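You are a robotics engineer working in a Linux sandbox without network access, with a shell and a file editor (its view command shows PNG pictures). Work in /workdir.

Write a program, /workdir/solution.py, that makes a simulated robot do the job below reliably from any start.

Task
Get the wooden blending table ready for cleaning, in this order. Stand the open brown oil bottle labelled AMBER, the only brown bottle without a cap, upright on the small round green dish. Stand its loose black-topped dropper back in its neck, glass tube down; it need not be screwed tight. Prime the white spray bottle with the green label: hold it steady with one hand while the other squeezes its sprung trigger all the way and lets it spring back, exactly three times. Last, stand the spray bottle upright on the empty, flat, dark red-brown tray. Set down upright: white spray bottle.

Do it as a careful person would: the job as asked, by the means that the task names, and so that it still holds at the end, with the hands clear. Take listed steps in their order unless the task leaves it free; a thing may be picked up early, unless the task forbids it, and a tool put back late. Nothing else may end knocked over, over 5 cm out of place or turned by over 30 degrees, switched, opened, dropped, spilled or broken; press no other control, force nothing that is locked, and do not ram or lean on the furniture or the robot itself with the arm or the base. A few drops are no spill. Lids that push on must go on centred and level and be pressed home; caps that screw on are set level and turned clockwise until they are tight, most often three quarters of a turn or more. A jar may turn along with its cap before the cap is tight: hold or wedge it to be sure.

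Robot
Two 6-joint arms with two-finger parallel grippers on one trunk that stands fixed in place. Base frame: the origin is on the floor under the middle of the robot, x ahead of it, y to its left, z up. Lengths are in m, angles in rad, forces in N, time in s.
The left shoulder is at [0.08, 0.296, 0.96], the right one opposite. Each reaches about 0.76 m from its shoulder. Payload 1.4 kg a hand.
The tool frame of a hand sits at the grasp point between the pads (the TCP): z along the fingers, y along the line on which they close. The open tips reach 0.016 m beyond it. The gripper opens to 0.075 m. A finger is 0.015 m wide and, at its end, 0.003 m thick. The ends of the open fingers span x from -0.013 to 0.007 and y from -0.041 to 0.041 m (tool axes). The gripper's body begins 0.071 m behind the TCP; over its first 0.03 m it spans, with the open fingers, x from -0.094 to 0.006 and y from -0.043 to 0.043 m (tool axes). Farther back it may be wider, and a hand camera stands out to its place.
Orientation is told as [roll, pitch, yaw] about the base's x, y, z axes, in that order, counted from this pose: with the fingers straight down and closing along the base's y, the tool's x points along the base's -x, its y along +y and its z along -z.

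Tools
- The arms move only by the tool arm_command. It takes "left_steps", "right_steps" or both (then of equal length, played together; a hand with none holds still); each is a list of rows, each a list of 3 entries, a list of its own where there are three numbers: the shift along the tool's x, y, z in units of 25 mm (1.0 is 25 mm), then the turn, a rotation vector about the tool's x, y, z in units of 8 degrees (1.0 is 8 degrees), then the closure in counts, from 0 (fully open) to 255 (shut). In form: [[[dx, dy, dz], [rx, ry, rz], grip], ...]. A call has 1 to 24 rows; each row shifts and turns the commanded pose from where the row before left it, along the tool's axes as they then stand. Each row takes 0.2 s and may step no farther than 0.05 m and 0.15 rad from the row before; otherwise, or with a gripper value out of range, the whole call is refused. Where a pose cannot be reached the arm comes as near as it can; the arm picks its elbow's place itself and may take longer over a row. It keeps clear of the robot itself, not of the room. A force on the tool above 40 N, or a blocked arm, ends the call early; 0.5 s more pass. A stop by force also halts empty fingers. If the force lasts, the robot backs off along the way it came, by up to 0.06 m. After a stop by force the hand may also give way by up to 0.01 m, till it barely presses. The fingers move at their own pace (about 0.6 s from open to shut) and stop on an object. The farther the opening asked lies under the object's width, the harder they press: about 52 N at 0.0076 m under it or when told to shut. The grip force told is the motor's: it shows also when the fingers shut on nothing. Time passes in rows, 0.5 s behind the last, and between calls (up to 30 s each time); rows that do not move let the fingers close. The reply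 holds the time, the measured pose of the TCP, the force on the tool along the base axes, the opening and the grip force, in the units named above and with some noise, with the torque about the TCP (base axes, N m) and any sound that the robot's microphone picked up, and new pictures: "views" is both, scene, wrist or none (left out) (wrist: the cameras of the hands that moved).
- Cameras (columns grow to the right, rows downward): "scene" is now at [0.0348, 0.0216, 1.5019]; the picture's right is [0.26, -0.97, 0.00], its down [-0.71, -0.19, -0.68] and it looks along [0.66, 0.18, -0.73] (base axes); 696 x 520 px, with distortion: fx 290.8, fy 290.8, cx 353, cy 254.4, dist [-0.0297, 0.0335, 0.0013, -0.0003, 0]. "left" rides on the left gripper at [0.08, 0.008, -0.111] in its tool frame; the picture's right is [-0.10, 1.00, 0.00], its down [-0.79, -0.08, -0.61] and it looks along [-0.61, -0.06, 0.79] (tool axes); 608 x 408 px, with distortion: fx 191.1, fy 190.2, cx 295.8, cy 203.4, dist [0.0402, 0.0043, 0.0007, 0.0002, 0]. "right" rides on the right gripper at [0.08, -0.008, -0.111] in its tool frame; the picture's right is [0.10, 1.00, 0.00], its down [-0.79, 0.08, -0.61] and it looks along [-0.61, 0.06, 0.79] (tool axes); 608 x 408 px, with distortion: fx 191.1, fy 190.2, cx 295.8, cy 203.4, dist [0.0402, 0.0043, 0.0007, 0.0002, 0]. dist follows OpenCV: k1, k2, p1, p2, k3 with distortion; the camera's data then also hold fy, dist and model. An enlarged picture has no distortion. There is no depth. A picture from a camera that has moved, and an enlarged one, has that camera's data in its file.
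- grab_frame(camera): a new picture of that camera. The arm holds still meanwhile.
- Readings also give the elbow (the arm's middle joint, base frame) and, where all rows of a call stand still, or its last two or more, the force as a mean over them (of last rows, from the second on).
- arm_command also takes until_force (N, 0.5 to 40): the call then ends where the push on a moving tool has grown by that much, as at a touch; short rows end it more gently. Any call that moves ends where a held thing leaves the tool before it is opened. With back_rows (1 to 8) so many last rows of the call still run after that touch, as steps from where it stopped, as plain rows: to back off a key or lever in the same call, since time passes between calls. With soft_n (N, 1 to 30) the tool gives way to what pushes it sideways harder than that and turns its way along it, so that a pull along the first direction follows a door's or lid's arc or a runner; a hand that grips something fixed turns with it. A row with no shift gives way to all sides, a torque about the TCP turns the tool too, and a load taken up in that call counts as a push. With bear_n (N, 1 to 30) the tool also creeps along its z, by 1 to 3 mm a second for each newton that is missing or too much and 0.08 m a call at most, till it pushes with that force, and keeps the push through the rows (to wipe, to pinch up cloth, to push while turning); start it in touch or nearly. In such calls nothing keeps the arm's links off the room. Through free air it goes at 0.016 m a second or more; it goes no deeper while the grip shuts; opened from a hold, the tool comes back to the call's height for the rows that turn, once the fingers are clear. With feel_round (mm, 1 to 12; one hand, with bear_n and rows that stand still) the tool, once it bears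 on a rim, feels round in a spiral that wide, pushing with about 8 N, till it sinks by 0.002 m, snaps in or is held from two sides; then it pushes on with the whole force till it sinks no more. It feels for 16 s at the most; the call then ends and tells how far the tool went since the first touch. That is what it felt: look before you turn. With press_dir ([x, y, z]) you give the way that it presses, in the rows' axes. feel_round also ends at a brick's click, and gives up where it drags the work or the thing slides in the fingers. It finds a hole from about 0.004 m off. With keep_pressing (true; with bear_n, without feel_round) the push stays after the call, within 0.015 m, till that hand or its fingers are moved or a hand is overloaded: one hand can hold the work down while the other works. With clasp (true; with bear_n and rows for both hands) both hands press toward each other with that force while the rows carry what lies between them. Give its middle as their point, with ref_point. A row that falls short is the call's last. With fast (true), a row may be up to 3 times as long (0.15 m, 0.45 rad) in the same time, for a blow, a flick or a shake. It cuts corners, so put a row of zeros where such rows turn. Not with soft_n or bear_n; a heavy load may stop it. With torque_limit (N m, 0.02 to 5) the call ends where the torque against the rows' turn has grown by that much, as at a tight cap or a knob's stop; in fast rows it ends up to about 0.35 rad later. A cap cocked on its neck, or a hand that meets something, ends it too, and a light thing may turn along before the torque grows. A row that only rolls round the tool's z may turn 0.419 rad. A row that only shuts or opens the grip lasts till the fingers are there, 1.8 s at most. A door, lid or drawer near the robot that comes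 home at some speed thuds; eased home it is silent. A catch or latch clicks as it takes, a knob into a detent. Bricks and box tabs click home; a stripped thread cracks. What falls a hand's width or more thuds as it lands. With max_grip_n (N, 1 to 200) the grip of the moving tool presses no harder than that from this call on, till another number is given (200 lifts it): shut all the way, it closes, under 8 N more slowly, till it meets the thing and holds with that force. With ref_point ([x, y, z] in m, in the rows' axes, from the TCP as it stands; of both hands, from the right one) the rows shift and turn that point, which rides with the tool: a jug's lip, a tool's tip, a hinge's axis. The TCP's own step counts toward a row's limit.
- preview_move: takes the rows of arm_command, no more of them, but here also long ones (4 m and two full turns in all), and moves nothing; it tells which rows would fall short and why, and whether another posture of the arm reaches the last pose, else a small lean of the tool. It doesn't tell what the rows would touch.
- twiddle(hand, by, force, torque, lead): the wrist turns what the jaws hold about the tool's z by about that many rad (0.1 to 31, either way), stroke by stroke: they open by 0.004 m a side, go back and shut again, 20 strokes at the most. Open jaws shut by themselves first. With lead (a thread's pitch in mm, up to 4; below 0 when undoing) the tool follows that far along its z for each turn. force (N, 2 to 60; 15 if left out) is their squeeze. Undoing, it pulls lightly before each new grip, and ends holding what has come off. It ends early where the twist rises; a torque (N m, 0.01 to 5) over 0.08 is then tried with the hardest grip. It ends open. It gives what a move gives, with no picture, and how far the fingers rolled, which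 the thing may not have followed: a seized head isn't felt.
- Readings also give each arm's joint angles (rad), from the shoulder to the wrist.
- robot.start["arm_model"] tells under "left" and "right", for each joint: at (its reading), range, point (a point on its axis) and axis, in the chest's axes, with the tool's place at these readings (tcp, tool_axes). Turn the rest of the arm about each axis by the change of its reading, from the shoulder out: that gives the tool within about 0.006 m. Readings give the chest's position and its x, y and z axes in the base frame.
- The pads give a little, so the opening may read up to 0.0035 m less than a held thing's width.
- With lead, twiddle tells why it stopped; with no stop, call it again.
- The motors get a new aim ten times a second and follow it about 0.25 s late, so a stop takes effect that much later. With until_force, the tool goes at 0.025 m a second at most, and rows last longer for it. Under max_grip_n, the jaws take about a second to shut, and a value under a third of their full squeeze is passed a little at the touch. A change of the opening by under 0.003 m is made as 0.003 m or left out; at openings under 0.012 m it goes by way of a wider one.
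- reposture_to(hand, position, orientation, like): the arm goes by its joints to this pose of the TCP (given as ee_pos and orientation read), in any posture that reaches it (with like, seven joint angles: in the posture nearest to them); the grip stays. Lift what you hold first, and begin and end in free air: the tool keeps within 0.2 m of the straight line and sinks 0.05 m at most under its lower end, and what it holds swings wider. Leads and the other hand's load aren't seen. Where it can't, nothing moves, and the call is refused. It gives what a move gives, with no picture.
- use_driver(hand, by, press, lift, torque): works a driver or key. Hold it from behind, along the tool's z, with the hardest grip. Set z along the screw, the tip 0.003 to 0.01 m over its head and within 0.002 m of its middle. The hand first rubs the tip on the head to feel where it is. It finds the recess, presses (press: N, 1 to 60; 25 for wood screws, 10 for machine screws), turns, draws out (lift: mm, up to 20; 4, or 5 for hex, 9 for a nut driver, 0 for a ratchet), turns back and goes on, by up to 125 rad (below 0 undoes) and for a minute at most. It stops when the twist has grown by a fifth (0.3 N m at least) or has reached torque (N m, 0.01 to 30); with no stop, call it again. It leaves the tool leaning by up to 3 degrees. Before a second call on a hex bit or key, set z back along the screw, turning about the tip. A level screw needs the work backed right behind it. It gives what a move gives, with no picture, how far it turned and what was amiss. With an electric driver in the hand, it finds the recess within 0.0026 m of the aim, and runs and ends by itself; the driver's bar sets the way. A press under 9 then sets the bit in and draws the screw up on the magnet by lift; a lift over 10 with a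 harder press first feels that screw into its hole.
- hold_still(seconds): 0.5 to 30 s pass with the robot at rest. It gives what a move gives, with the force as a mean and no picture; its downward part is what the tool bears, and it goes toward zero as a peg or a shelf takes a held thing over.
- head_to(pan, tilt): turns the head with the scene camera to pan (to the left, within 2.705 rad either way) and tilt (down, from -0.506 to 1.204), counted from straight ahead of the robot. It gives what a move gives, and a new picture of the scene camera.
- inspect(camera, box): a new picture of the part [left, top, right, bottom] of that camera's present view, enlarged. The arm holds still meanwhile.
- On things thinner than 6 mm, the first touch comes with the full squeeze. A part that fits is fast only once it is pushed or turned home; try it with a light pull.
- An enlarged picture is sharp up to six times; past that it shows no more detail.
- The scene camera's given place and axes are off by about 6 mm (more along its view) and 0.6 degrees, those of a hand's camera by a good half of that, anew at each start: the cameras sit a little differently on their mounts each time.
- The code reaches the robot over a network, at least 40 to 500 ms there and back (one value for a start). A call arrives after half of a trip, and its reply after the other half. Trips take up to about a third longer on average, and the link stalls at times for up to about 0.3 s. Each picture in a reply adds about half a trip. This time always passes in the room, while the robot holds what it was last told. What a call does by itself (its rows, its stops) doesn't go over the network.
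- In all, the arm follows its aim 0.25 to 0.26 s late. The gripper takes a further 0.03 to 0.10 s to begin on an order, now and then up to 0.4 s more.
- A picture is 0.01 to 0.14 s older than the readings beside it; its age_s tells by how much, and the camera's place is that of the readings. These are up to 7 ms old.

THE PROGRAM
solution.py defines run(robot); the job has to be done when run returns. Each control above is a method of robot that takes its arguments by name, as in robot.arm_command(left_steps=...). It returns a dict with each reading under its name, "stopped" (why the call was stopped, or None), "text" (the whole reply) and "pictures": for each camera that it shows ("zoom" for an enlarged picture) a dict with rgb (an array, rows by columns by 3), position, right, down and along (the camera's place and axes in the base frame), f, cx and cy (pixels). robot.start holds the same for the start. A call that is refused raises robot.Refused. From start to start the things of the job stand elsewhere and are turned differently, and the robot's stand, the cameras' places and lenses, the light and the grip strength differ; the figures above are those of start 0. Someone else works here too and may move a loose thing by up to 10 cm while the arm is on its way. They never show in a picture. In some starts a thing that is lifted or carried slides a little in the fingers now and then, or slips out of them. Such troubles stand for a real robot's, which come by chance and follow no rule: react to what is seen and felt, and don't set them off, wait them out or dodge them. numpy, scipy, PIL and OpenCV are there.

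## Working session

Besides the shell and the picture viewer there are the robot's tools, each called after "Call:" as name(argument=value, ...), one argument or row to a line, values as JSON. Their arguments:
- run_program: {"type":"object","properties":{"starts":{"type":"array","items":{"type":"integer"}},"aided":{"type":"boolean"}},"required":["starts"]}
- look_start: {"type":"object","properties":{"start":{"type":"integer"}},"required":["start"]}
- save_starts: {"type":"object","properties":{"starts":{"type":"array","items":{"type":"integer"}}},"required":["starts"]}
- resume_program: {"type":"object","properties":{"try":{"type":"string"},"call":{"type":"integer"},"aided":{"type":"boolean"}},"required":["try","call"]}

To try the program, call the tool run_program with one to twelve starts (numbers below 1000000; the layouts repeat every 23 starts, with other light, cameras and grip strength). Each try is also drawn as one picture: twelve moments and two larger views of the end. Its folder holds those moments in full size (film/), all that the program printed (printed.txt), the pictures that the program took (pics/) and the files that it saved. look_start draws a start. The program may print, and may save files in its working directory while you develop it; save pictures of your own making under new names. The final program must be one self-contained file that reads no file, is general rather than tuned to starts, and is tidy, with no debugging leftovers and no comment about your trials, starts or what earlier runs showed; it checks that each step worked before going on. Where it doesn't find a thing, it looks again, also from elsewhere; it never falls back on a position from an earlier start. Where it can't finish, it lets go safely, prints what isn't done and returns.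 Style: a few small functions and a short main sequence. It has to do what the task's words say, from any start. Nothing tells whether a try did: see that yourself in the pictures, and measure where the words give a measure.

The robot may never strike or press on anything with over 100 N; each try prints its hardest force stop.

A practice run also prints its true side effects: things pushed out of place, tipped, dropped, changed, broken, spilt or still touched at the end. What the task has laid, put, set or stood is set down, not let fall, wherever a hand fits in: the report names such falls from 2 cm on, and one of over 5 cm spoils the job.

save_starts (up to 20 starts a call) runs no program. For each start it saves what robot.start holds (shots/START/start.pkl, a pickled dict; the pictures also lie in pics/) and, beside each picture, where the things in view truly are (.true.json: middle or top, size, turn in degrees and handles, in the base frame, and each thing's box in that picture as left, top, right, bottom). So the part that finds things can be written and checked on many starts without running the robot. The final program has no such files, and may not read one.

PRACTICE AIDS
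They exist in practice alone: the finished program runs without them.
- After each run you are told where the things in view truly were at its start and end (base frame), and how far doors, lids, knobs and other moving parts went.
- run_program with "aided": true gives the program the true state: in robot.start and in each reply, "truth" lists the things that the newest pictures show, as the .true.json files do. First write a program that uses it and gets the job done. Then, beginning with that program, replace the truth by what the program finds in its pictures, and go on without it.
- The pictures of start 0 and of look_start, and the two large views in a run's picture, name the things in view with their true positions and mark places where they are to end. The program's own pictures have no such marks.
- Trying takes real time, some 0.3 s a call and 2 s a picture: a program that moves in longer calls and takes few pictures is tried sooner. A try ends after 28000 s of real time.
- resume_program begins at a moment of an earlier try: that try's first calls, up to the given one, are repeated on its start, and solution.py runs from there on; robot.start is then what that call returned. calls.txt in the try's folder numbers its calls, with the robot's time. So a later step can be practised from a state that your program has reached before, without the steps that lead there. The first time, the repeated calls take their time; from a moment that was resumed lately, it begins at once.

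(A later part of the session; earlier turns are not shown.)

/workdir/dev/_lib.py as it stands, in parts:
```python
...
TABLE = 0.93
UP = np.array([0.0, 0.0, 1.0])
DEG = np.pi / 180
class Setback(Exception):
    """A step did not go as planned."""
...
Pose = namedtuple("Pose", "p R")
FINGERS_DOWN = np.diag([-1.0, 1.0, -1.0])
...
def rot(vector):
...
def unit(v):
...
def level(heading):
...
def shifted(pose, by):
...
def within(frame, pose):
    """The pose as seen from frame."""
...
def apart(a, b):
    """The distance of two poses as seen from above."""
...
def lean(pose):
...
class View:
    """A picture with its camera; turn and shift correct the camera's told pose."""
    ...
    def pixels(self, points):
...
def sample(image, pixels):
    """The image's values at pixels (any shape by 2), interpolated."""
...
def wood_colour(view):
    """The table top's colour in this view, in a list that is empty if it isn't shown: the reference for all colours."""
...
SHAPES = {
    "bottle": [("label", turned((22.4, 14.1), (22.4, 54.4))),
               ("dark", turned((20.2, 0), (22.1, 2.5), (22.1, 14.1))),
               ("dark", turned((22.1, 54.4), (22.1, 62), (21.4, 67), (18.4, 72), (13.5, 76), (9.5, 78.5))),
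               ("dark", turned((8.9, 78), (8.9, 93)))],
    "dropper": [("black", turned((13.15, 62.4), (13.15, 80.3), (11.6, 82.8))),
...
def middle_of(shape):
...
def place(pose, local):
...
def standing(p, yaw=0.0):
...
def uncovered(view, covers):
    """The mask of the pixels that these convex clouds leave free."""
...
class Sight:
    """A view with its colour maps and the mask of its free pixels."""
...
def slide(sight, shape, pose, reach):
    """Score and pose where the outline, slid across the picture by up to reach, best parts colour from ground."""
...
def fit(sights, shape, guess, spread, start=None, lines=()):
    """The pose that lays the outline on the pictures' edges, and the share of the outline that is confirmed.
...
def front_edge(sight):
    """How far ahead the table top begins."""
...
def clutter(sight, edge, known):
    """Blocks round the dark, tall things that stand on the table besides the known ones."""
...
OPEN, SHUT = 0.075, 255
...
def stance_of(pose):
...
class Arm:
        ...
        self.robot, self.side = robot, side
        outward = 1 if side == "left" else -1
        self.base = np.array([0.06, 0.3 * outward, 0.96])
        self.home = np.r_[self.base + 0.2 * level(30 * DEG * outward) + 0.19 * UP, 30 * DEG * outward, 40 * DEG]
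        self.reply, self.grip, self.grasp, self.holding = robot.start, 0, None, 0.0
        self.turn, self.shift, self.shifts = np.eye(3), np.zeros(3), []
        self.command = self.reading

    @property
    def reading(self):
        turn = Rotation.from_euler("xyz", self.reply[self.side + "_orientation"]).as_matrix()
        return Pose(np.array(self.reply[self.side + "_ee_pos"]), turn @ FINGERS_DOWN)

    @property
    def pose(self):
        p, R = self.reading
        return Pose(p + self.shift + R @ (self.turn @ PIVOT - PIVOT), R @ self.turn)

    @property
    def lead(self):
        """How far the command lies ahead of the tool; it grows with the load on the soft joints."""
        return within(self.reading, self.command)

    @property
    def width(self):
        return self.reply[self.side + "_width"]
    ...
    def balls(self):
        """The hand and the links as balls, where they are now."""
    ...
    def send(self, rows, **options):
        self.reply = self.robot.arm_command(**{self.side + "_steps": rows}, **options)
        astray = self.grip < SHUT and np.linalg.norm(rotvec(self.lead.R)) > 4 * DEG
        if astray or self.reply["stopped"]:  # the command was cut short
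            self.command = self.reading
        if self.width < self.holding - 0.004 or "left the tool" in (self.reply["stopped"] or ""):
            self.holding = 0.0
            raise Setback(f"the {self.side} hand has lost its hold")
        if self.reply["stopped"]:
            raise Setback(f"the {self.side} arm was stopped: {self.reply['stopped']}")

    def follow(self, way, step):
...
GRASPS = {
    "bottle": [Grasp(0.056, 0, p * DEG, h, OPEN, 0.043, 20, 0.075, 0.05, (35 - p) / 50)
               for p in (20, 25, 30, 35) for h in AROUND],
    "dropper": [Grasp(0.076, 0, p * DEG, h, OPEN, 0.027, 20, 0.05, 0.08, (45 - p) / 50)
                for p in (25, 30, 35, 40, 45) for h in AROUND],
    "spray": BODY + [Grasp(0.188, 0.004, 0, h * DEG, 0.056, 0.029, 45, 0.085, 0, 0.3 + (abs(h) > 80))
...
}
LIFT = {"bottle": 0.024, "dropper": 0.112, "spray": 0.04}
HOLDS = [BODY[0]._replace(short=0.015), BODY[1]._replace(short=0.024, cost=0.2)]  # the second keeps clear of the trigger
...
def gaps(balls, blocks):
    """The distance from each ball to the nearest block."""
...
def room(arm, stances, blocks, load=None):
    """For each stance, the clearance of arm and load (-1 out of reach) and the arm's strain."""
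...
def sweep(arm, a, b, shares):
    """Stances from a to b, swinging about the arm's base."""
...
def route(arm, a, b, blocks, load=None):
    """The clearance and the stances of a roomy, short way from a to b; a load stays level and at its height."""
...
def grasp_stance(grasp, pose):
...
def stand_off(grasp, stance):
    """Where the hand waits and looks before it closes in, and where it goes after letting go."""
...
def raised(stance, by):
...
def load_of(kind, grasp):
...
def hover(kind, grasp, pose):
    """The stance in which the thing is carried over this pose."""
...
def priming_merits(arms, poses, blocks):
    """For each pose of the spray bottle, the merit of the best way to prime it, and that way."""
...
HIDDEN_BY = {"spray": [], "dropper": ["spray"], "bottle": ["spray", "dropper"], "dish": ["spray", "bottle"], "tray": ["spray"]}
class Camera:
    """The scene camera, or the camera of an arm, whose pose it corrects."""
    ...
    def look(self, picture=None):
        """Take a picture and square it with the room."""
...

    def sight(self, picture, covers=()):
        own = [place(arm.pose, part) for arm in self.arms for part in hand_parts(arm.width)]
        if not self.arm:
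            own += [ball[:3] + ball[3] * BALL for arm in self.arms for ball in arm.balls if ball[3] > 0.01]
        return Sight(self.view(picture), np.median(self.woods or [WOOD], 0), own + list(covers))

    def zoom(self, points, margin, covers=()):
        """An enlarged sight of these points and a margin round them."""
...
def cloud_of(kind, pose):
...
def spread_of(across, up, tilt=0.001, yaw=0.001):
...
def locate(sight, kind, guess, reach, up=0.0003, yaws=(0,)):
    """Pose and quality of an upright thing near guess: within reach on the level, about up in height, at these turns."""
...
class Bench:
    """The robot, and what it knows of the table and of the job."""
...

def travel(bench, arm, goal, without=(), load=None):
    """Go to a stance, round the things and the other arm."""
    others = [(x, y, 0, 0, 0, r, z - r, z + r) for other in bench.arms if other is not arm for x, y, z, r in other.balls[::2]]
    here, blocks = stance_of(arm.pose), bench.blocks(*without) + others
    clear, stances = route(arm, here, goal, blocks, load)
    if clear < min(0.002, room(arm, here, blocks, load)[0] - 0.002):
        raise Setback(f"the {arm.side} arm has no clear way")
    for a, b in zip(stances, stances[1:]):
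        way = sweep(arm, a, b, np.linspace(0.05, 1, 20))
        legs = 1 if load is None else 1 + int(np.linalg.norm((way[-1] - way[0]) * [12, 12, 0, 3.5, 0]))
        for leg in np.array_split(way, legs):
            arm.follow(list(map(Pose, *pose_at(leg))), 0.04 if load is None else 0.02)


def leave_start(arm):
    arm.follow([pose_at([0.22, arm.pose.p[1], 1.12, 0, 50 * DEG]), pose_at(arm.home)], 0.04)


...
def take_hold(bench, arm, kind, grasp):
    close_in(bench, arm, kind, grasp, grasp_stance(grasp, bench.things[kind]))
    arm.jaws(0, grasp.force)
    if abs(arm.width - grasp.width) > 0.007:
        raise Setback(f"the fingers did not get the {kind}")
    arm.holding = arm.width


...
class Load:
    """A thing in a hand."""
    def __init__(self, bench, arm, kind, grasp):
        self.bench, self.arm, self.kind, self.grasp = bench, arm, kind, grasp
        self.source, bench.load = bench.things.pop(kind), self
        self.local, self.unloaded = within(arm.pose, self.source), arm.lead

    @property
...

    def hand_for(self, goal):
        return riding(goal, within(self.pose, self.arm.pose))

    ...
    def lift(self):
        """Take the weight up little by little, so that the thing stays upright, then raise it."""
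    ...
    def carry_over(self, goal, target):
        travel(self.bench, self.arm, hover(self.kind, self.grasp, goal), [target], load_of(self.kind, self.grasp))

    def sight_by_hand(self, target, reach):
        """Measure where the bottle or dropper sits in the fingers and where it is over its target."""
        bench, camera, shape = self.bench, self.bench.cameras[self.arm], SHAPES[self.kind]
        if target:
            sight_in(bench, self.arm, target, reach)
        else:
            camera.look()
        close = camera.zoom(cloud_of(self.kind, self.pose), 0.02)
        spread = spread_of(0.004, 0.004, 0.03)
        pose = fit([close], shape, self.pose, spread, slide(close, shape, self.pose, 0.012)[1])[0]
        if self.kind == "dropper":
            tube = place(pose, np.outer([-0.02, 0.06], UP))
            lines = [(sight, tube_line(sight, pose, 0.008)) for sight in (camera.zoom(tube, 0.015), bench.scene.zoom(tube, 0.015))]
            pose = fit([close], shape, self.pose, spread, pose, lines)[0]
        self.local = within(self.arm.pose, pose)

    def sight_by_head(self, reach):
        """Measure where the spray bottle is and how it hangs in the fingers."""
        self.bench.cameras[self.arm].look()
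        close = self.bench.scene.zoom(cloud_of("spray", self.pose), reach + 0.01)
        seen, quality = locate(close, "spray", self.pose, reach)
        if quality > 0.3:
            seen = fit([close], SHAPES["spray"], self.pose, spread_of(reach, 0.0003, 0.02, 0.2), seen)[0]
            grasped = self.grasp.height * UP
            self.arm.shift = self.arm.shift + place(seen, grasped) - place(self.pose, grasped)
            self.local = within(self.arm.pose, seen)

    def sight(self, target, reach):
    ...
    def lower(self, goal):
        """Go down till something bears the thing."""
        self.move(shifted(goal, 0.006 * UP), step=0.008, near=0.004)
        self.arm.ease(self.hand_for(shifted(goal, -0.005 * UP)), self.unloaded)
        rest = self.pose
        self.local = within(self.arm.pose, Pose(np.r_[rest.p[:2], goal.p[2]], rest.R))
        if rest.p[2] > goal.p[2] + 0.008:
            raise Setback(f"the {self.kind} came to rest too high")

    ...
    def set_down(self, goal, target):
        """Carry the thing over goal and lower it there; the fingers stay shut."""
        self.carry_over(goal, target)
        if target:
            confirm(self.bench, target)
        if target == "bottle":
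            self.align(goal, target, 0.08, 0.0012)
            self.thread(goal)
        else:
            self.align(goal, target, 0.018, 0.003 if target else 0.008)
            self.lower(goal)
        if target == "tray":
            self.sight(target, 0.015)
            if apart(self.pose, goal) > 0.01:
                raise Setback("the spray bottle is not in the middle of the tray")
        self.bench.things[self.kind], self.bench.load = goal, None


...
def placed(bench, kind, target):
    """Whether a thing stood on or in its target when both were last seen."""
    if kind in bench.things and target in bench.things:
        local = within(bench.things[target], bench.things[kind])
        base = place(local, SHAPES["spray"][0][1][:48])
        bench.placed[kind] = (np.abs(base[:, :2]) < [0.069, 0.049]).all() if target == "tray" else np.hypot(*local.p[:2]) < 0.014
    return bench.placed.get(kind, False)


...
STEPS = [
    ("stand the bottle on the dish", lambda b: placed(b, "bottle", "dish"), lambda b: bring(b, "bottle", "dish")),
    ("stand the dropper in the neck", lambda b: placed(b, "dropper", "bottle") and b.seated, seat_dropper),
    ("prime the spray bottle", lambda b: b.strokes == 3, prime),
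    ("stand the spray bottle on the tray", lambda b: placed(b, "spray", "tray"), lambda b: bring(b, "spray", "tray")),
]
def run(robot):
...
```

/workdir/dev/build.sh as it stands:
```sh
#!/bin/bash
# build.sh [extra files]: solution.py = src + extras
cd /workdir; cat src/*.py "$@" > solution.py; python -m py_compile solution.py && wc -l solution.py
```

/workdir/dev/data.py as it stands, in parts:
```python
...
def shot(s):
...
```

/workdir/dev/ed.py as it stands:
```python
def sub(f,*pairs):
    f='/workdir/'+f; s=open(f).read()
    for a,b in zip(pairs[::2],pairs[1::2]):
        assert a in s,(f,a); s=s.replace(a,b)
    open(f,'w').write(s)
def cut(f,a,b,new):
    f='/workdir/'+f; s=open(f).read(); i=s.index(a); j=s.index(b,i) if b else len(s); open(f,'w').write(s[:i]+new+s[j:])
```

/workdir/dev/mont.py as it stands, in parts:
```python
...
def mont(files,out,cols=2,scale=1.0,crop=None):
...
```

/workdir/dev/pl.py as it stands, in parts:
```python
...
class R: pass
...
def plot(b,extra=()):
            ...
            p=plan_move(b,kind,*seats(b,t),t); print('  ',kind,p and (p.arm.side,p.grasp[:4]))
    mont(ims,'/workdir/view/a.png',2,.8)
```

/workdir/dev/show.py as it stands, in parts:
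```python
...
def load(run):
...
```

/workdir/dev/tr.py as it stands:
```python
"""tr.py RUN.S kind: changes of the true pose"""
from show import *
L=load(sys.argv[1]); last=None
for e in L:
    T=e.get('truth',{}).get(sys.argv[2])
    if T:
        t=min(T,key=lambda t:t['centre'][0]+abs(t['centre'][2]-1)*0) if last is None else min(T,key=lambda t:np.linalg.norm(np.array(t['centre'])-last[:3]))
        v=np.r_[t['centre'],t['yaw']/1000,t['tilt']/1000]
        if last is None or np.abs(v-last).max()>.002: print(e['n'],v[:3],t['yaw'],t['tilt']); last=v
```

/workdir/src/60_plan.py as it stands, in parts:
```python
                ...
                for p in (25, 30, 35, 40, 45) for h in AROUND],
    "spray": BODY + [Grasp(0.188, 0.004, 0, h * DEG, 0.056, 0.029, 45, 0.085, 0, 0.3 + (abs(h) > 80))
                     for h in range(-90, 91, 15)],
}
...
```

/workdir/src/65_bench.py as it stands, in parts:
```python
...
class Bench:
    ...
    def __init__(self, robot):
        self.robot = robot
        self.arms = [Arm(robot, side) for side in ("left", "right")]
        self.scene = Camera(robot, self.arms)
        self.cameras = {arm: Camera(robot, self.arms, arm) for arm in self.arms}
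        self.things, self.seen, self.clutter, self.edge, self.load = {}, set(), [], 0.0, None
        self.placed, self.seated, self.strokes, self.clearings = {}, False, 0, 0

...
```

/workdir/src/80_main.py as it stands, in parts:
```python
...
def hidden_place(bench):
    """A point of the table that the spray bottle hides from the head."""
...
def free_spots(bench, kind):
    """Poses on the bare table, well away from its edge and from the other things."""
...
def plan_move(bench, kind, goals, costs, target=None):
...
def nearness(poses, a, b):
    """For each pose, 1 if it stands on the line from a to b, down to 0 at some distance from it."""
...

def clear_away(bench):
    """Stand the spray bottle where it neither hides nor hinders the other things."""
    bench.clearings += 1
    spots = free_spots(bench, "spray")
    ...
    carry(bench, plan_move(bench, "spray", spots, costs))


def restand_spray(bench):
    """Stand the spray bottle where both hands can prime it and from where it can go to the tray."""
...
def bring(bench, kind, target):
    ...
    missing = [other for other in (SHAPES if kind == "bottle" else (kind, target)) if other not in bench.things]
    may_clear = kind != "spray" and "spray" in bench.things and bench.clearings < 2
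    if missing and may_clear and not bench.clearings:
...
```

```bash
cd /workdir/dev && cat > e.py <<'E'
from ed import *
cut('src/70_moves.py','def travel(','def leave_start','''def legs(bench, arm, goal, without=(), load=None):
    """The stances on the way to goal, round the things and the other arm; with a load, in short legs."""
    others = [(x, y, 0, 0, 0, r, z - r, z + r) for other in bench.arms if other is not arm for x, y, z, r in other.balls[::2]]
    here, blocks = stance_of(arm.pose), bench.blocks(*without) + others
    clear, stances = route(arm, here, goal, blocks, load)
    if clear < min(0.002, room(arm, here, blocks, load)[0] - 0.002):
        raise Setback(f"the {arm.side} arm has no clear way")
    for a, b in zip(stances, stances[1:]):
        way = sweep(arm, a, b, np.linspace(0.05, 1, 20))
        yield from np.array_split(way, 1 if load is None else 1 + int(np.linalg.norm((way[-1] - way[0]) * [12, 12, 0, 3.5, 0])))


def travel(bench, arm, goal):
    for leg in legs(bench, arm, goal):
        arm.follow(list(map(pose_at, leg)), 0.04)


''')
sub('src/70_moves.py','''    arm.holding = arm.width
''','''    arm.holding = arm.width - 0.004 if kind == "spray" else 0.005
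''','''        self.local, self.unloaded = within(arm.pose, self.source), arm.lead
''','''        self.local, self.unloaded, self.range_error = within(arm.pose, self.source), arm.lead, 0.0
        seen = kind == "spray" and self.seen_by_head(0.01)
        if seen:
            self.range_error = (seen.p[2] - self.source.p[2]) / self.ray[2]
''','''    def hand_for(self''','''    @property
    def ray(self):
        return unit(place(self.pose, middle_of(SHAPES[self.kind])) - self.bench.scene.picture["position"])

    @property
    def sunk(self):
        """How far the thing hangs under the height at which it is carried."""
        return TABLE + LIFT[self.kind] - self.pose.p[2]

    def hand_for(self''',
'''        travel(self.bench, self.arm, hover(self.kind, self.grasp, goal), [target], load_of(self.kind, self.grasp))
''','''        """Carry the thing over goal, and see before each leg whether it has slid down in the fingers."""
        for leg in legs(self.bench, self.arm, hover(self.kind, self.grasp, goal), [target], load_of(self.kind, self.grasp)):
            self.sight(None, 0.03)
            if self.sunk > 0.012:
                self.lift()
            leg[:, 2] = self.arm.pose.p[2] + self.sunk
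            self.arm.follow(list(map(pose_at, leg)), 0.02)
''',
'''        close = camera.zoom(cloud_of(self.kind, self.pose), 0.02)
        spread = spread_of(0.004, 0.004, 0.03)
        pose = fit([close], shape, self.pose, spread, slide(close, shape, self.pose, 0.012)[1])[0]
        if self.kind == "dropper":''','''        close = camera.zoom(cloud_of(self.kind, self.pose), 0.02)
        spread = spread_of(0.004, 0.008, 0.03)
        pose = fit([close], shape, self.pose, spread, slide(close, shape, self.pose, 0.018)[1])[0]
        if target == "bottle":''')
cut('src/70_moves.py','    def sight_by_head','    def sight(self','''    def seen_by_head(self, reach):
        """The pose of the spray bottle in the scene picture, its distance judged by its size; None if it is unclear."""
        close = self.bench.scene.zoom(cloud_of("spray", self.pose), reach + 0.01)
        seen = locate(close, "spray", self.pose, reach)[0]
        for _ in range(2):
            seen, quality = fit([close], SHAPES["spray"], self.pose, spread_of(0.03, 0.03, 0.03, 0.2), seen)
        return shifted(seen, -self.range_error * self.ray) if quality > 0.55 else None

    def sight_by_head(self, reach):
        """Measure where the spray bottle is and how it hangs in the fingers."""
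        self.bench.cameras[self.arm].look()
        seen, grasped = self.seen_by_head(reach), self.grasp.height * UP
        if seen:
            self.arm.shift = self.arm.shift + (place(seen, grasped) - place(self.pose, grasped)) * [1, 1, 0]
            self.local = within(self.arm.pose, seen)

''')
sub('src/70_moves.py','if rest.p[2] > goal.p[2] + 0.008:','if rest.p[2] > goal.p[2] + (0.014 if self.kind == "spray" else 0.008):',
'if apart(self.pose, goal) > 0.01:','if apart(self.pose, goal) > 0.011 or lean(self.pose) > 5 * DEG:')
sub('src/50_arm.py','if self.width < self.holding - 0.004 or','if self.width < self.holding or')
sub('src/60_plan.py','"bottle": 0.024, "dropper": 0.112, "spray": 0.04}','"bottle": 0.028, "dropper": 0.112, "spray": 0.044}')
sub('src/80_main.py','np.hypot(*local.p[:2]) < 0.014','np.hypot(*local.p[:2]) < 0.021')
E
python e.py
cat > sim.py <<'E'
"""kinematic dry run of the planning flow: sim.py first last [seeds]"""
from data import *
import _lib as M, time, io, contextlib, os
from multiprocessing import Pool
class Fake:
    def __init__(s,start): s.start=start; s.r={k:v for k,v in start.items() if k!='pictures'}; s.r['stopped']=None
    def arm_command(s,**k):
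        side='left' if 'left_steps' in k else 'right'; r=s.r=dict(s.r)
        p=np.array(r[side+'_ee_pos']); R=Rotation.from_euler('xyz',r[side+'_orientation']).as_matrix()@FINGERS_DOWN
        for d,t,g in k[side+'_steps']: p=p+R@np.array(d)*.025; R=R@rot(np.array(t)*8*DEG)
        r[side+'_ee_pos']=p; r[side+'_orientation']=Rotation.from_matrix(R@FINGERS_DOWN).as_euler('xyz')
        arm=B.arms[side=='right']; r[side+'_width']=arm.grasp.width if g==255 else OPEN*(1-g/255); return r
def layout(s):
    f=f'/workdir/dev/lay{s}.pkl'
    if not os.path.exists(f):
        d,T=shot(s); T={('bottle' if k=='amber' else k):standing(p,y) for k,(p,y) in T.items()}
        V=View(d['pictures']['scene']); S=Sight(V,wood_colour(V)[0]); e=front_edge(S)
        pickle.dump(({k:tuple(v) for k,v in T.items()},e,clutter(S,e,T)),open(f,'wb'))
    T,e,c=pickle.load(open(f,'rb')); return {k:Pose(*v) for k,v in T.items()},e,c
RAD=dict(bottle=.03,dropper=.03,dish=.045,tray=.095,spray=.06)
def trial(a):
    global B
    s,seed=a; rng=np.random.default_rng(1000*s+seed); T,edge,clut=layout(s); d,_=shot(s); V=View(d['pictures']['scene']); log=[]
    if seed:
        for _ in range(100):
            k=['bottle','dropper','dish','tray','spray'][rng.integers(5)]; q=shifted(T[k],level(rng.uniform(0,7))*rng.uniform(.04,.1))
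            if q.p[0]>edge+RAD[k] and all(apart(q,T[o])>RAD[k]+RAD[o]+.01 for o in T if o!=k) and gaps(np.array([[*q.p[:2],TABLE+.05,RAD[k]]]),clut)[0]>.01 and min(np.hypot(q.p[0]-.08,q.p[1]-y) for y in(.3,-.3))<.68:
                T[k]=q; log.append(f'[{k} moved]'); break
    def hidden(k):
        free=uncovered(V,[place(T['spray'],c) for _,c in SHAPES['spray']])
        return k!='spray' and np.hypot(*T['spray'].p[:2])<np.hypot(*T[k].p[:2]) and sample(free,V.pixels(cloud_of(k,T[k]))).mean()<.55
    def survey(b,kinds=tuple(HIDDEN_BY)):
        b.seen={k for k in kinds if not hidden(k)}; b.things.update({k:T[k] for k in b.seen}); b.edge,b.clutter=edge,clut
    def init(b,robot):
        global B; B=b; binit(b,robot)
    def carry(b,plan,target=None):
        if plan: log.append(f"{plan.kind}>{target or plan.goal.p[:2].round(2)}:{plan.arm.side[0]}{'n' if plan.grasp.height>.1 else ''}")
        ocarry(b,plan,target); p=b.things[plan.kind]
        T[plan.kind]=Pose(p.p+rng.normal(size=3)*[.003,.003,0]*(target is None),rot(UP*rng.normal()*.03)@p.R)
    def search(b,k): log.append('search '+k); b.things[k]=T[k]
    def prime(b):
        oprime(b)
        if b.strokes==3: log.append('prime')
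    def settle(b,*a): b.seated=True
    M.Bench.survey=survey; M.Bench.__init__=init; M.carry=carry; M.search=search; M.settle=settle; M.STEPS[2]=(*M.STEPS[2][:2],prime); M.TURNS=12
    out=io.StringIO(); t=time.time()
    with contextlib.redirect_stdout(out): M.run(Fake(d))
    out=out.getvalue().strip().split('\n')
    return out[-1]=='Done.',len([l for l in log if '>' in l]),f"{s}/{seed} {time.time()-t:.0f}s {' '.join(log)} {sorted(set(out[:-1])) or ''} {'' if out[-1]=='Done.' else 'FAIL'}"
binit=M.Bench.__init__; ocarry=M.carry; oprime=M.prime
M.Camera.find_mount=M.confirm=M.sight_in=M.Load.sight=M.Load.seen_by_head=lambda *a:None
if __name__=='__main__':
    ss=eval(sys.argv[1]); seeds=eval(sys.argv[2]); R=[]
    with Pool(2) as p:
        for r in p.imap(trial,[(s,k) for s in ss for k in seeds]):
            R.append(r)
            if len(sys.argv)>3 or not r[0] or r[1]>5 or "'" in r[2]: print(r[2],flush=True)
    print('ok',sum(r[0] for r in R),'of',len(R),'mean carries',np.mean([r[1] for r in R]))
E
export OMP_NUM_THREADS=1 OPENBLAS_NUM_THREADS=1; time python sim.py 'range(23)' '[0]' v
```

```text
0/0 8s bottle>dish:l dropper>bottle:l spray>[0.52 0.09]:rn prime spray>tray:ln  
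1/0 5s bottle>dish:l dropper>bottle:l spray>[0.47 0.12]:l prime spray>tray:rn  
2/0 11s bottle>dish:l dropper>bottle:l prime ['there is no way to reach and carry the thing'] FAIL
3/0 94s spray>[ 0.46 -0.18]:ln spray>[ 0.44 -0.09]:ln bottle>[0.52 0.12]:l bottle>[0.52 0.12]:l bottle>[0.52 0.12]:l bottle>[0.52 0.12]:l bottle>[0.52 0.12]:l bottle>[0.52 0.12]:l bottle>[0.52 0.12]:l bottle>[0.52 0.12]:l bottle>[0.52 0.12]:l bottle>[0.52 0.12]:l  FAIL
4/0 8s bottle>dish:l dropper>bottle:l spray>[ 0.46 -0.18]:l prime spray>tray:rn  
5/0 3s spray>[ 0.48 -0.12]:rn bottle>dish:l dropper>bottle:l prime spray>tray:rn  
6/0 3s bottle>dish:l dropper>bottle:l prime spray>tray:r  
7/0 5s spray>[ 0.45 -0.09]:rn bottle>dish:l dropper>bottle:l prime spray>tray:ln  
8/0 10s spray>[ 0.46 -0.21]:ln spray>[ 0.6  -0.24]:rn bottle>dish:r dropper>bottle:l spray>[ 0.49 -0.15]:rn prime spray>tray:rn  
9/0 9s spray>[ 0.42 -0.21]:r bottle>dish:l spray>[0.42 0.  ]:r ['there is no way to reach and carry the thing'] FAIL
10/0 4s bottle>dish:l dropper>bottle:l prime spray>tray:r  
11/0 11s bottle>dish:l dropper>bottle:l spray>[ 0.57 -0.06]:ln prime spray>tray:ln  
12/0 6s bottle>dish:l dropper>bottle:l prime spray>tray:rn  
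13/0 98s spray>[ 0.36 -0.12]:r spray>[ 0.42 -0.09]:r bottle>[0.48 0.15]:l bottle>[0.48 0.15]:l bottle>[0.48 0.15]:l bottle>[0.48 0.15]:l bottle>[0.48 0.15]:l bottle>[0.48 0.15]:l bottle>[0.48 0.15]:l bottle>[0.48 0.15]:l bottle>[0.48 0.15]:l bottle>[0.48 0.15]:l  FAIL
14/0 6s bottle>dish:l dropper>bottle:l spray>[0.45 0.03]:rn prime spray>tray:l  
15/0 8s bottle>dish:l dropper>bottle:l spray>[ 0.47 -0.09]:rn prime spray>tray:rn  
16/0 9s bottle>dish:l dropper>bottle:l prime spray>tray:rn  
17/0 10s spray>[0.47 0.24]:ln bottle>dish:r dropper>bottle:l prime spray>tray:rn  
18/0 11s spray>[ 0.61 -0.06]:rn bottle>dish:l spray>[0.58 0.  ]:ln ['there is no way to reach and carry the thing'] FAIL
19/0 4s bottle>dish:l dropper>bottle:l prime spray>tray:rn  
20/0 11s spray>[ 0.53 -0.21]:ln bottle>dish:l dropper>bottle:l prime spray>tray:ln  
21/0 13s spray>[ 0.41 -0.18]:ln bottle>dish:l spray>[ 0.41 -0.03]:ln ['there is no way to reach and carry the thing'] FAIL
22/0 12s spray>[ 0.62 -0.24]:rn bottle>dish:l dropper>bottle:l spray>[ 0.47 -0.15]:rn prime spray>tray:rn  
ok 17 of 23 mean carries 4.391304347826087/workdir/dev/_lib.py:567: UserWarning: Gimbal lock detected. Setting third angle to zero since it is not possible to uniquely determine all angles.
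  self.send(rows)
/workdir/dev/_lib.py:588: UserWarning: Gimbal lock detected. Setting third angle to zero since it is not possible to uniquely determine all angles.
  self.send([[[0, 0, 0], [0, 0, 0], self.grip]], max_grip_n=force)
/workdir/dev/_lib.py:567: UserWarning: Gimbal lock detected. Setting third angle to zero since it is not possible to uniquely determine all angles.
  self.send(rows)
/workdir/dev/_lib.py:588: UserWarning: Gimbal lock detected. Setting third angle to zero since it is not possible to uniquely determine all angles.
  self.send([[[0, 0, 0], [0, 0, 0], self.grip]], max_grip_n=force)

real	3m3.858s
user	5m39.837s
sys	0m2.352s
```

```bash
cd /workdir/dev && cat > pl2.py <<'E'
from pl import *
from sim import layout
ims=[]
for s in eval(sys.argv[1]):
    r=R(); r.start,_=shot(s); b=Bench(r); b.things,b.edge,b.clutter=layout(s); im=plot(b); cv2.putText(im,str(s),(20,680),0,1.5,(0,0,0),2); ims.append(im[:620])
mont(ims,'/workdir/view/a.png',3,.62)
E
python pl2.py '[2,3,9,13,18,21]'; grep -h "dropper q0.[6-9]" ../runs/020_start3/*.txt ../runs/021_start9/log.txt | head -3; grep -h "PLAN" ../runs/020_start[23]/*.txt ../runs/021_start9/log.txt
```

```text
#5 t9   locate dropper q0.78 -guess [6.9 6.5 0. ] -true [-1.1 -3.5  0. ] lean 0.0/0
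#59 t86   locate dropper q0.75 -guess [-0.7 -1.4  0. ] -true [-1.7 -4.9  0. ] lean 0.0/0
#102 t138   locate dropper q0.75 -guess [-0.3  2.   0. ] -true [-2.  -2.9  0. ] lean 0.0/0
#12 t9 PLAN spray -> None left z0.065 p20 h348->300 [0.473 0.013] [ 0.455 -0.18 ]
#69 t86 PLAN bottle -> dish left z0.056 p35 h340->330 [0.599 0.136] [0.443 0.109]
#114 t127 PLAN dropper -> bottle left z0.076 p35 h20->-30 [0.575 0.304] [0.448 0.109]
#242 t272 PLAN spray -> None right z0.188 p0 h46->15 [ 0.46  -0.184] [ 0.455 -0.21 ]
#304 t344 PLAN spray -> None right z0.188 p0 h13->15 [ 0.449 -0.213] [ 0.455 -0.21 ]
#367 t420 PLAN spray -> None right z0.188 p0 h13->15 [ 0.453 -0.213] [ 0.455 -0.21 ]
#416 t480 PLAN spray -> tray right z0.188 p0 h13->17 [ 0.458 -0.215] [ 0.627 -0.106]
#516 t587 PLAN spray -> None right z0.188 p0 h10->15 [ 0.46  -0.221] [ 0.455 -0.21 ]
#12 t9 PLAN spray -> None left z0.188 p0 h-14->-45 [0.405 0.195] [ 0.495 -0.21 ]
#62 t86 PLAN bottle -> dish left z0.056 p35 h350->370 [0.597 0.246] [0.515 0.351]
#105 t138 PLAN dropper -> bottle left z0.076 p40 h-0->-10 [0.518 0.447] [0.52  0.355]
#208 t265 PLAN spray -> tray left z0.188 p0 h-44->-54 [ 0.498 -0.211] [ 0.578 -0.073]
#281 t363 PLAN spray -> tray left z0.188 p0 h-47->-52 [ 0.495 -0.21 ] [ 0.589 -0.063]
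#353 t458 PLAN spray -> tray left z0.188 p0 h-35->-36 [ 0.495 -0.208] [ 0.591 -0.063]
#12 t8 PLAN spray -> None right z0.065 p20 h33->15 [0.476 0.123] [ 0.41 -0.21]
#68 t71 PLAN bottle -> dish left z0.056 p30 h-0->-0 [0.684 0.175] [0.426 0.331]
#112 t113 PLAN dropper -> bottle left z0.076 p45 h0->-10 [0.53  0.401] [0.426 0.334]
#250 t236 PLAN spray -> tray right z0.065 p20 h15->9 [ 0.412 -0.208] [ 0.564 -0.154]
```

View /workdir/view/a.png

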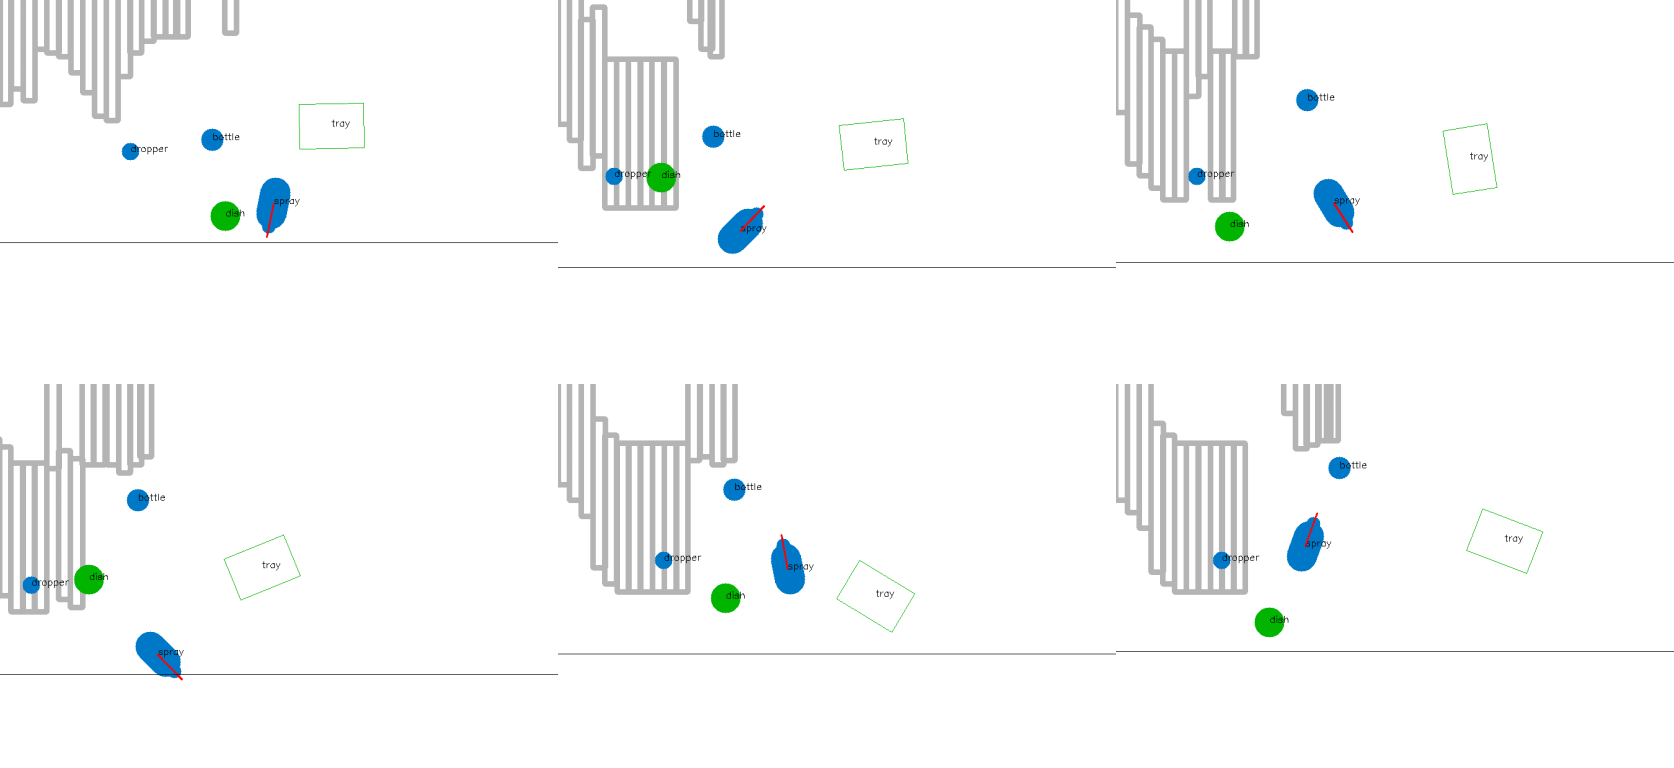

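```bash
cd /workdir/dev && python - <<'E'
from ed import *
sub('dev/sim.py',"T,e,c=pickle.load(open(f,'rb')); return","T,e,c=pickle.load(open(f,'rb')); dx,dy=T['dropper'][0][:2]\n    c=[(max(b[0],dx+.15+(.085 if b[1]>dy-.06 else .13)),*b[1:]) for b in c]\n    return",
"from multiprocessing import Pool","from multiprocessing import Pool\nimport warnings; warnings.simplefilter('ignore')")
E
cat > pl3.py <<'E'
from pl import *
from sim import layout
r=R(); r.start,_=shot(2); b=Bench(r); b.things,b.edge,b.clutter=layout(2)
b.things['bottle']=shifted(b.things['dish'],.004*UP); b.things['dropper']=shifted(b.things['dish'],.024*UP)
sp=b.things['spray']; bl=b.blocks('spray')
m,w=priming_merits(b.arms,[sp],bl); print(m,w[0][0].side,w[0][1])
for arm in b.arms:
    for g in GRASPS['spray']+[GRASPS['spray'][-1]._replace(heading=np.pi)]:
        st=grasp_stance(g,sp); off=stand_off(g,st)
        c,s=room(arm,np.array([st,off,raised(st,.044)]),bl)
        if c.max()>-1: print(arm.side,g.height,round(g.heading/DEG),c,s, route(arm,arm.home,off,b.blocks())[0].round(3))
E
python pl3.py
```

```text
[1.301] left Grasp(height=0.065, short=0.024, pitch=0.3490658503988659, heading=3.141592653589793, opening=0.075, width=0.058, force=45, back=0.095, up=0.05, cost=0.2, ahead=0)
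left 0.065 180 [0.008 0.046 0.012] [0.316 0.534 0.316] 0.043
left 0.188 180 [0.044 0.057 0.087] [0.398 0.652 0.398] 0.027
right 0.065 180 [0.008 0.046 0.012] [1.017 1.334 1.017] 0.042
right 0.188 -90 [ 0.072 -1.     0.104] [1.021 1.466 1.021] -1.0
right 0.188 180 [ 0.044 -1.     0.087] [1.339 1.842 1.339] -1.0
```

```bash
cd /workdir/dev && cat > e.py <<'E'
from ed import *
sub('src/60_plan.py','''0.3 + (abs(h) > 80))
                     for h in range(-90, 91, 15)],''','''0.3 + 0.7 * (abs(h) > 80))
                     for h in (*range(-90, 91, 15), 180)],''')
cut('src/80_main.py','def clear_away','def restand_spray','''def clear_away(bench, kind):
    """Stand the spray bottle where it neither hides nor hinders the other things, least of all this one."""
    where = {other: bench.things[other].p if other in bench.things else hidden_place(bench) for other in SHAPES}
    spots = free_spots(bench, "spray")
    costs = 8 * np.max([nearness(spots, 0 * UP, where[other]) for other in ("bottle", "dish", "dropper")], 0)
    for other in {kind, "dropper"}:
        ends = np.array([where[other], where["dish"]])
        base = min((arm.base for arm in bench.arms), key=lambda base: np.linalg.norm(ends - base, axis=1).max())
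        lines = [ends, (base, ends[0]), (base, ends[1])]
        costs += (10 if other == kind else 5) * np.max([nearness(spots, *line) for line in lines], 0)
    bench.tried.append(bench.things["spray"])
    costs += 8 * np.array([any(apart(spot, tried) < 0.05 for tried in bench.tried) for spot in spots])
    costs -= 0.3 * priming_merits(bench.arms, spots, bench.blocks("spray"))[0].clip(-1)
    carry(bench, plan_move(bench, "spray", spots, costs))
    bench.clearings += 1


''')
sub('src/80_main.py','clear_away(bench)','clear_away(bench, kind)','bench.clearings < 2','bench.clearings < 3')
sub('src/65_bench.py','self.strokes, self.clearings = {}, False, 0, 0','self.strokes, self.clearings, self.tried = {}, False, 0, 0, []')
E
python e.py; export OMP_NUM_THREADS=1 OPENBLAS_NUM_THREADS=1; time python sim.py 'range(23)' '[0]' v
```

```text
0/0 8s bottle>dish:l dropper>bottle:l spray>[0.52 0.09]:rn prime spray>tray:ln  
1/0 5s bottle>dish:l dropper>bottle:l spray>[0.47 0.12]:l prime spray>tray:rn  
2/0 7s bottle>dish:l dropper>bottle:l prime spray>[ 0.46 -0.03]:ln spray>tray:rn  
3/0 5s spray>[ 0.46 -0.18]:ln bottle>dish:l dropper>bottle:l prime spray>tray:ln  
4/0 7s bottle>dish:l dropper>bottle:l spray>[ 0.46 -0.18]:l prime spray>tray:rn  
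5/0 3s spray>[ 0.48 -0.12]:rn bottle>dish:l dropper>bottle:l prime spray>tray:rn  
6/0 2s bottle>dish:l dropper>bottle:l prime spray>tray:r  
7/0 4s spray>[ 0.45 -0.09]:rn bottle>dish:l dropper>bottle:l prime spray>tray:ln  
8/0 7s spray>[ 0.6  -0.24]:rn bottle>dish:r dropper>bottle:l spray>[ 0.52 -0.15]:rn prime spray>tray:rn  
9/0 6s spray>[ 0.42 -0.21]:r bottle>dish:l dropper>bottle:l prime spray>tray:r  
10/0 3s bottle>dish:l dropper>bottle:l prime spray>tray:ln  
11/0 10s bottle>dish:l dropper>bottle:l spray>[ 0.57 -0.06]:ln prime spray>tray:ln  
12/0 6s bottle>dish:l dropper>bottle:l prime spray>tray:rn  
13/0 5s spray>[ 0.36 -0.12]:r bottle>dish:l dropper>bottle:l prime spray>tray:ln  
14/0 5s bottle>dish:l dropper>bottle:l spray>[0.45 0.03]:rn prime spray>tray:l  
15/0 6s bottle>dish:l dropper>bottle:l spray>[ 0.47 -0.09]:rn prime spray>tray:rn  
16/0 6s bottle>dish:l dropper>bottle:l prime spray>tray:rn  
17/0 9s spray>[0.47 0.24]:ln bottle>dish:r dropper>bottle:l prime spray>tray:rn  
18/0 7s bottle>dish:l dropper>bottle:l spray>[0.4  0.09]:rn prime spray>tray:rn  
19/0 4s bottle>dish:l dropper>bottle:l prime spray>tray:rn  
20/0 10s spray>[ 0.53 -0.21]:ln bottle>dish:l dropper>bottle:l prime spray>tray:ln  
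21/0 8s spray>[ 0.41 -0.18]:ln bottle>dish:l dropper>bottle:l prime spray>tray:rn  
22/0 12s spray>[ 0.62 -0.24]:rn bottle>dish:l dropper>bottle:l spray>[ 0.47 -0.15]:rn prime spray>tray:rn  
ok 23 of 23 mean carries 3.869565217391304
real	1m18.658s
user	2m22.333s
sys	0m2.240s
```

```bash
cd /workdir/dev && export OMP_NUM_THREADS=1 OPENBLAS_NUM_THREADS=1; time python sim.py 'range(23)' '[1,2,3,4]'
```

```text
12/4 13s [dropper moved] bottle>dish:l spray>[ 0.6  -0.09]:rn spray>[ 0.54 -0.09]:rn spray>[ 0.6  -0.03]:rn ['there is no way to reach and carry the thing'] FAIL
17/2 13s [dropper moved] spray>[0.47 0.24]:ln bottle>dish:r spray>[ 0.62 -0.24]:rn dropper>bottle:l spray>[0.47 0.12]:rn prime spray>tray:rn  
ok 91 of 92 mean carries 3.9239130434782608
real	5m19.242s
user	10m18.345s
sys	0m9.524s
```

```bash
cd /workdir && dev/build.sh dev/hook.py
```

```text
1495 solution.py
```

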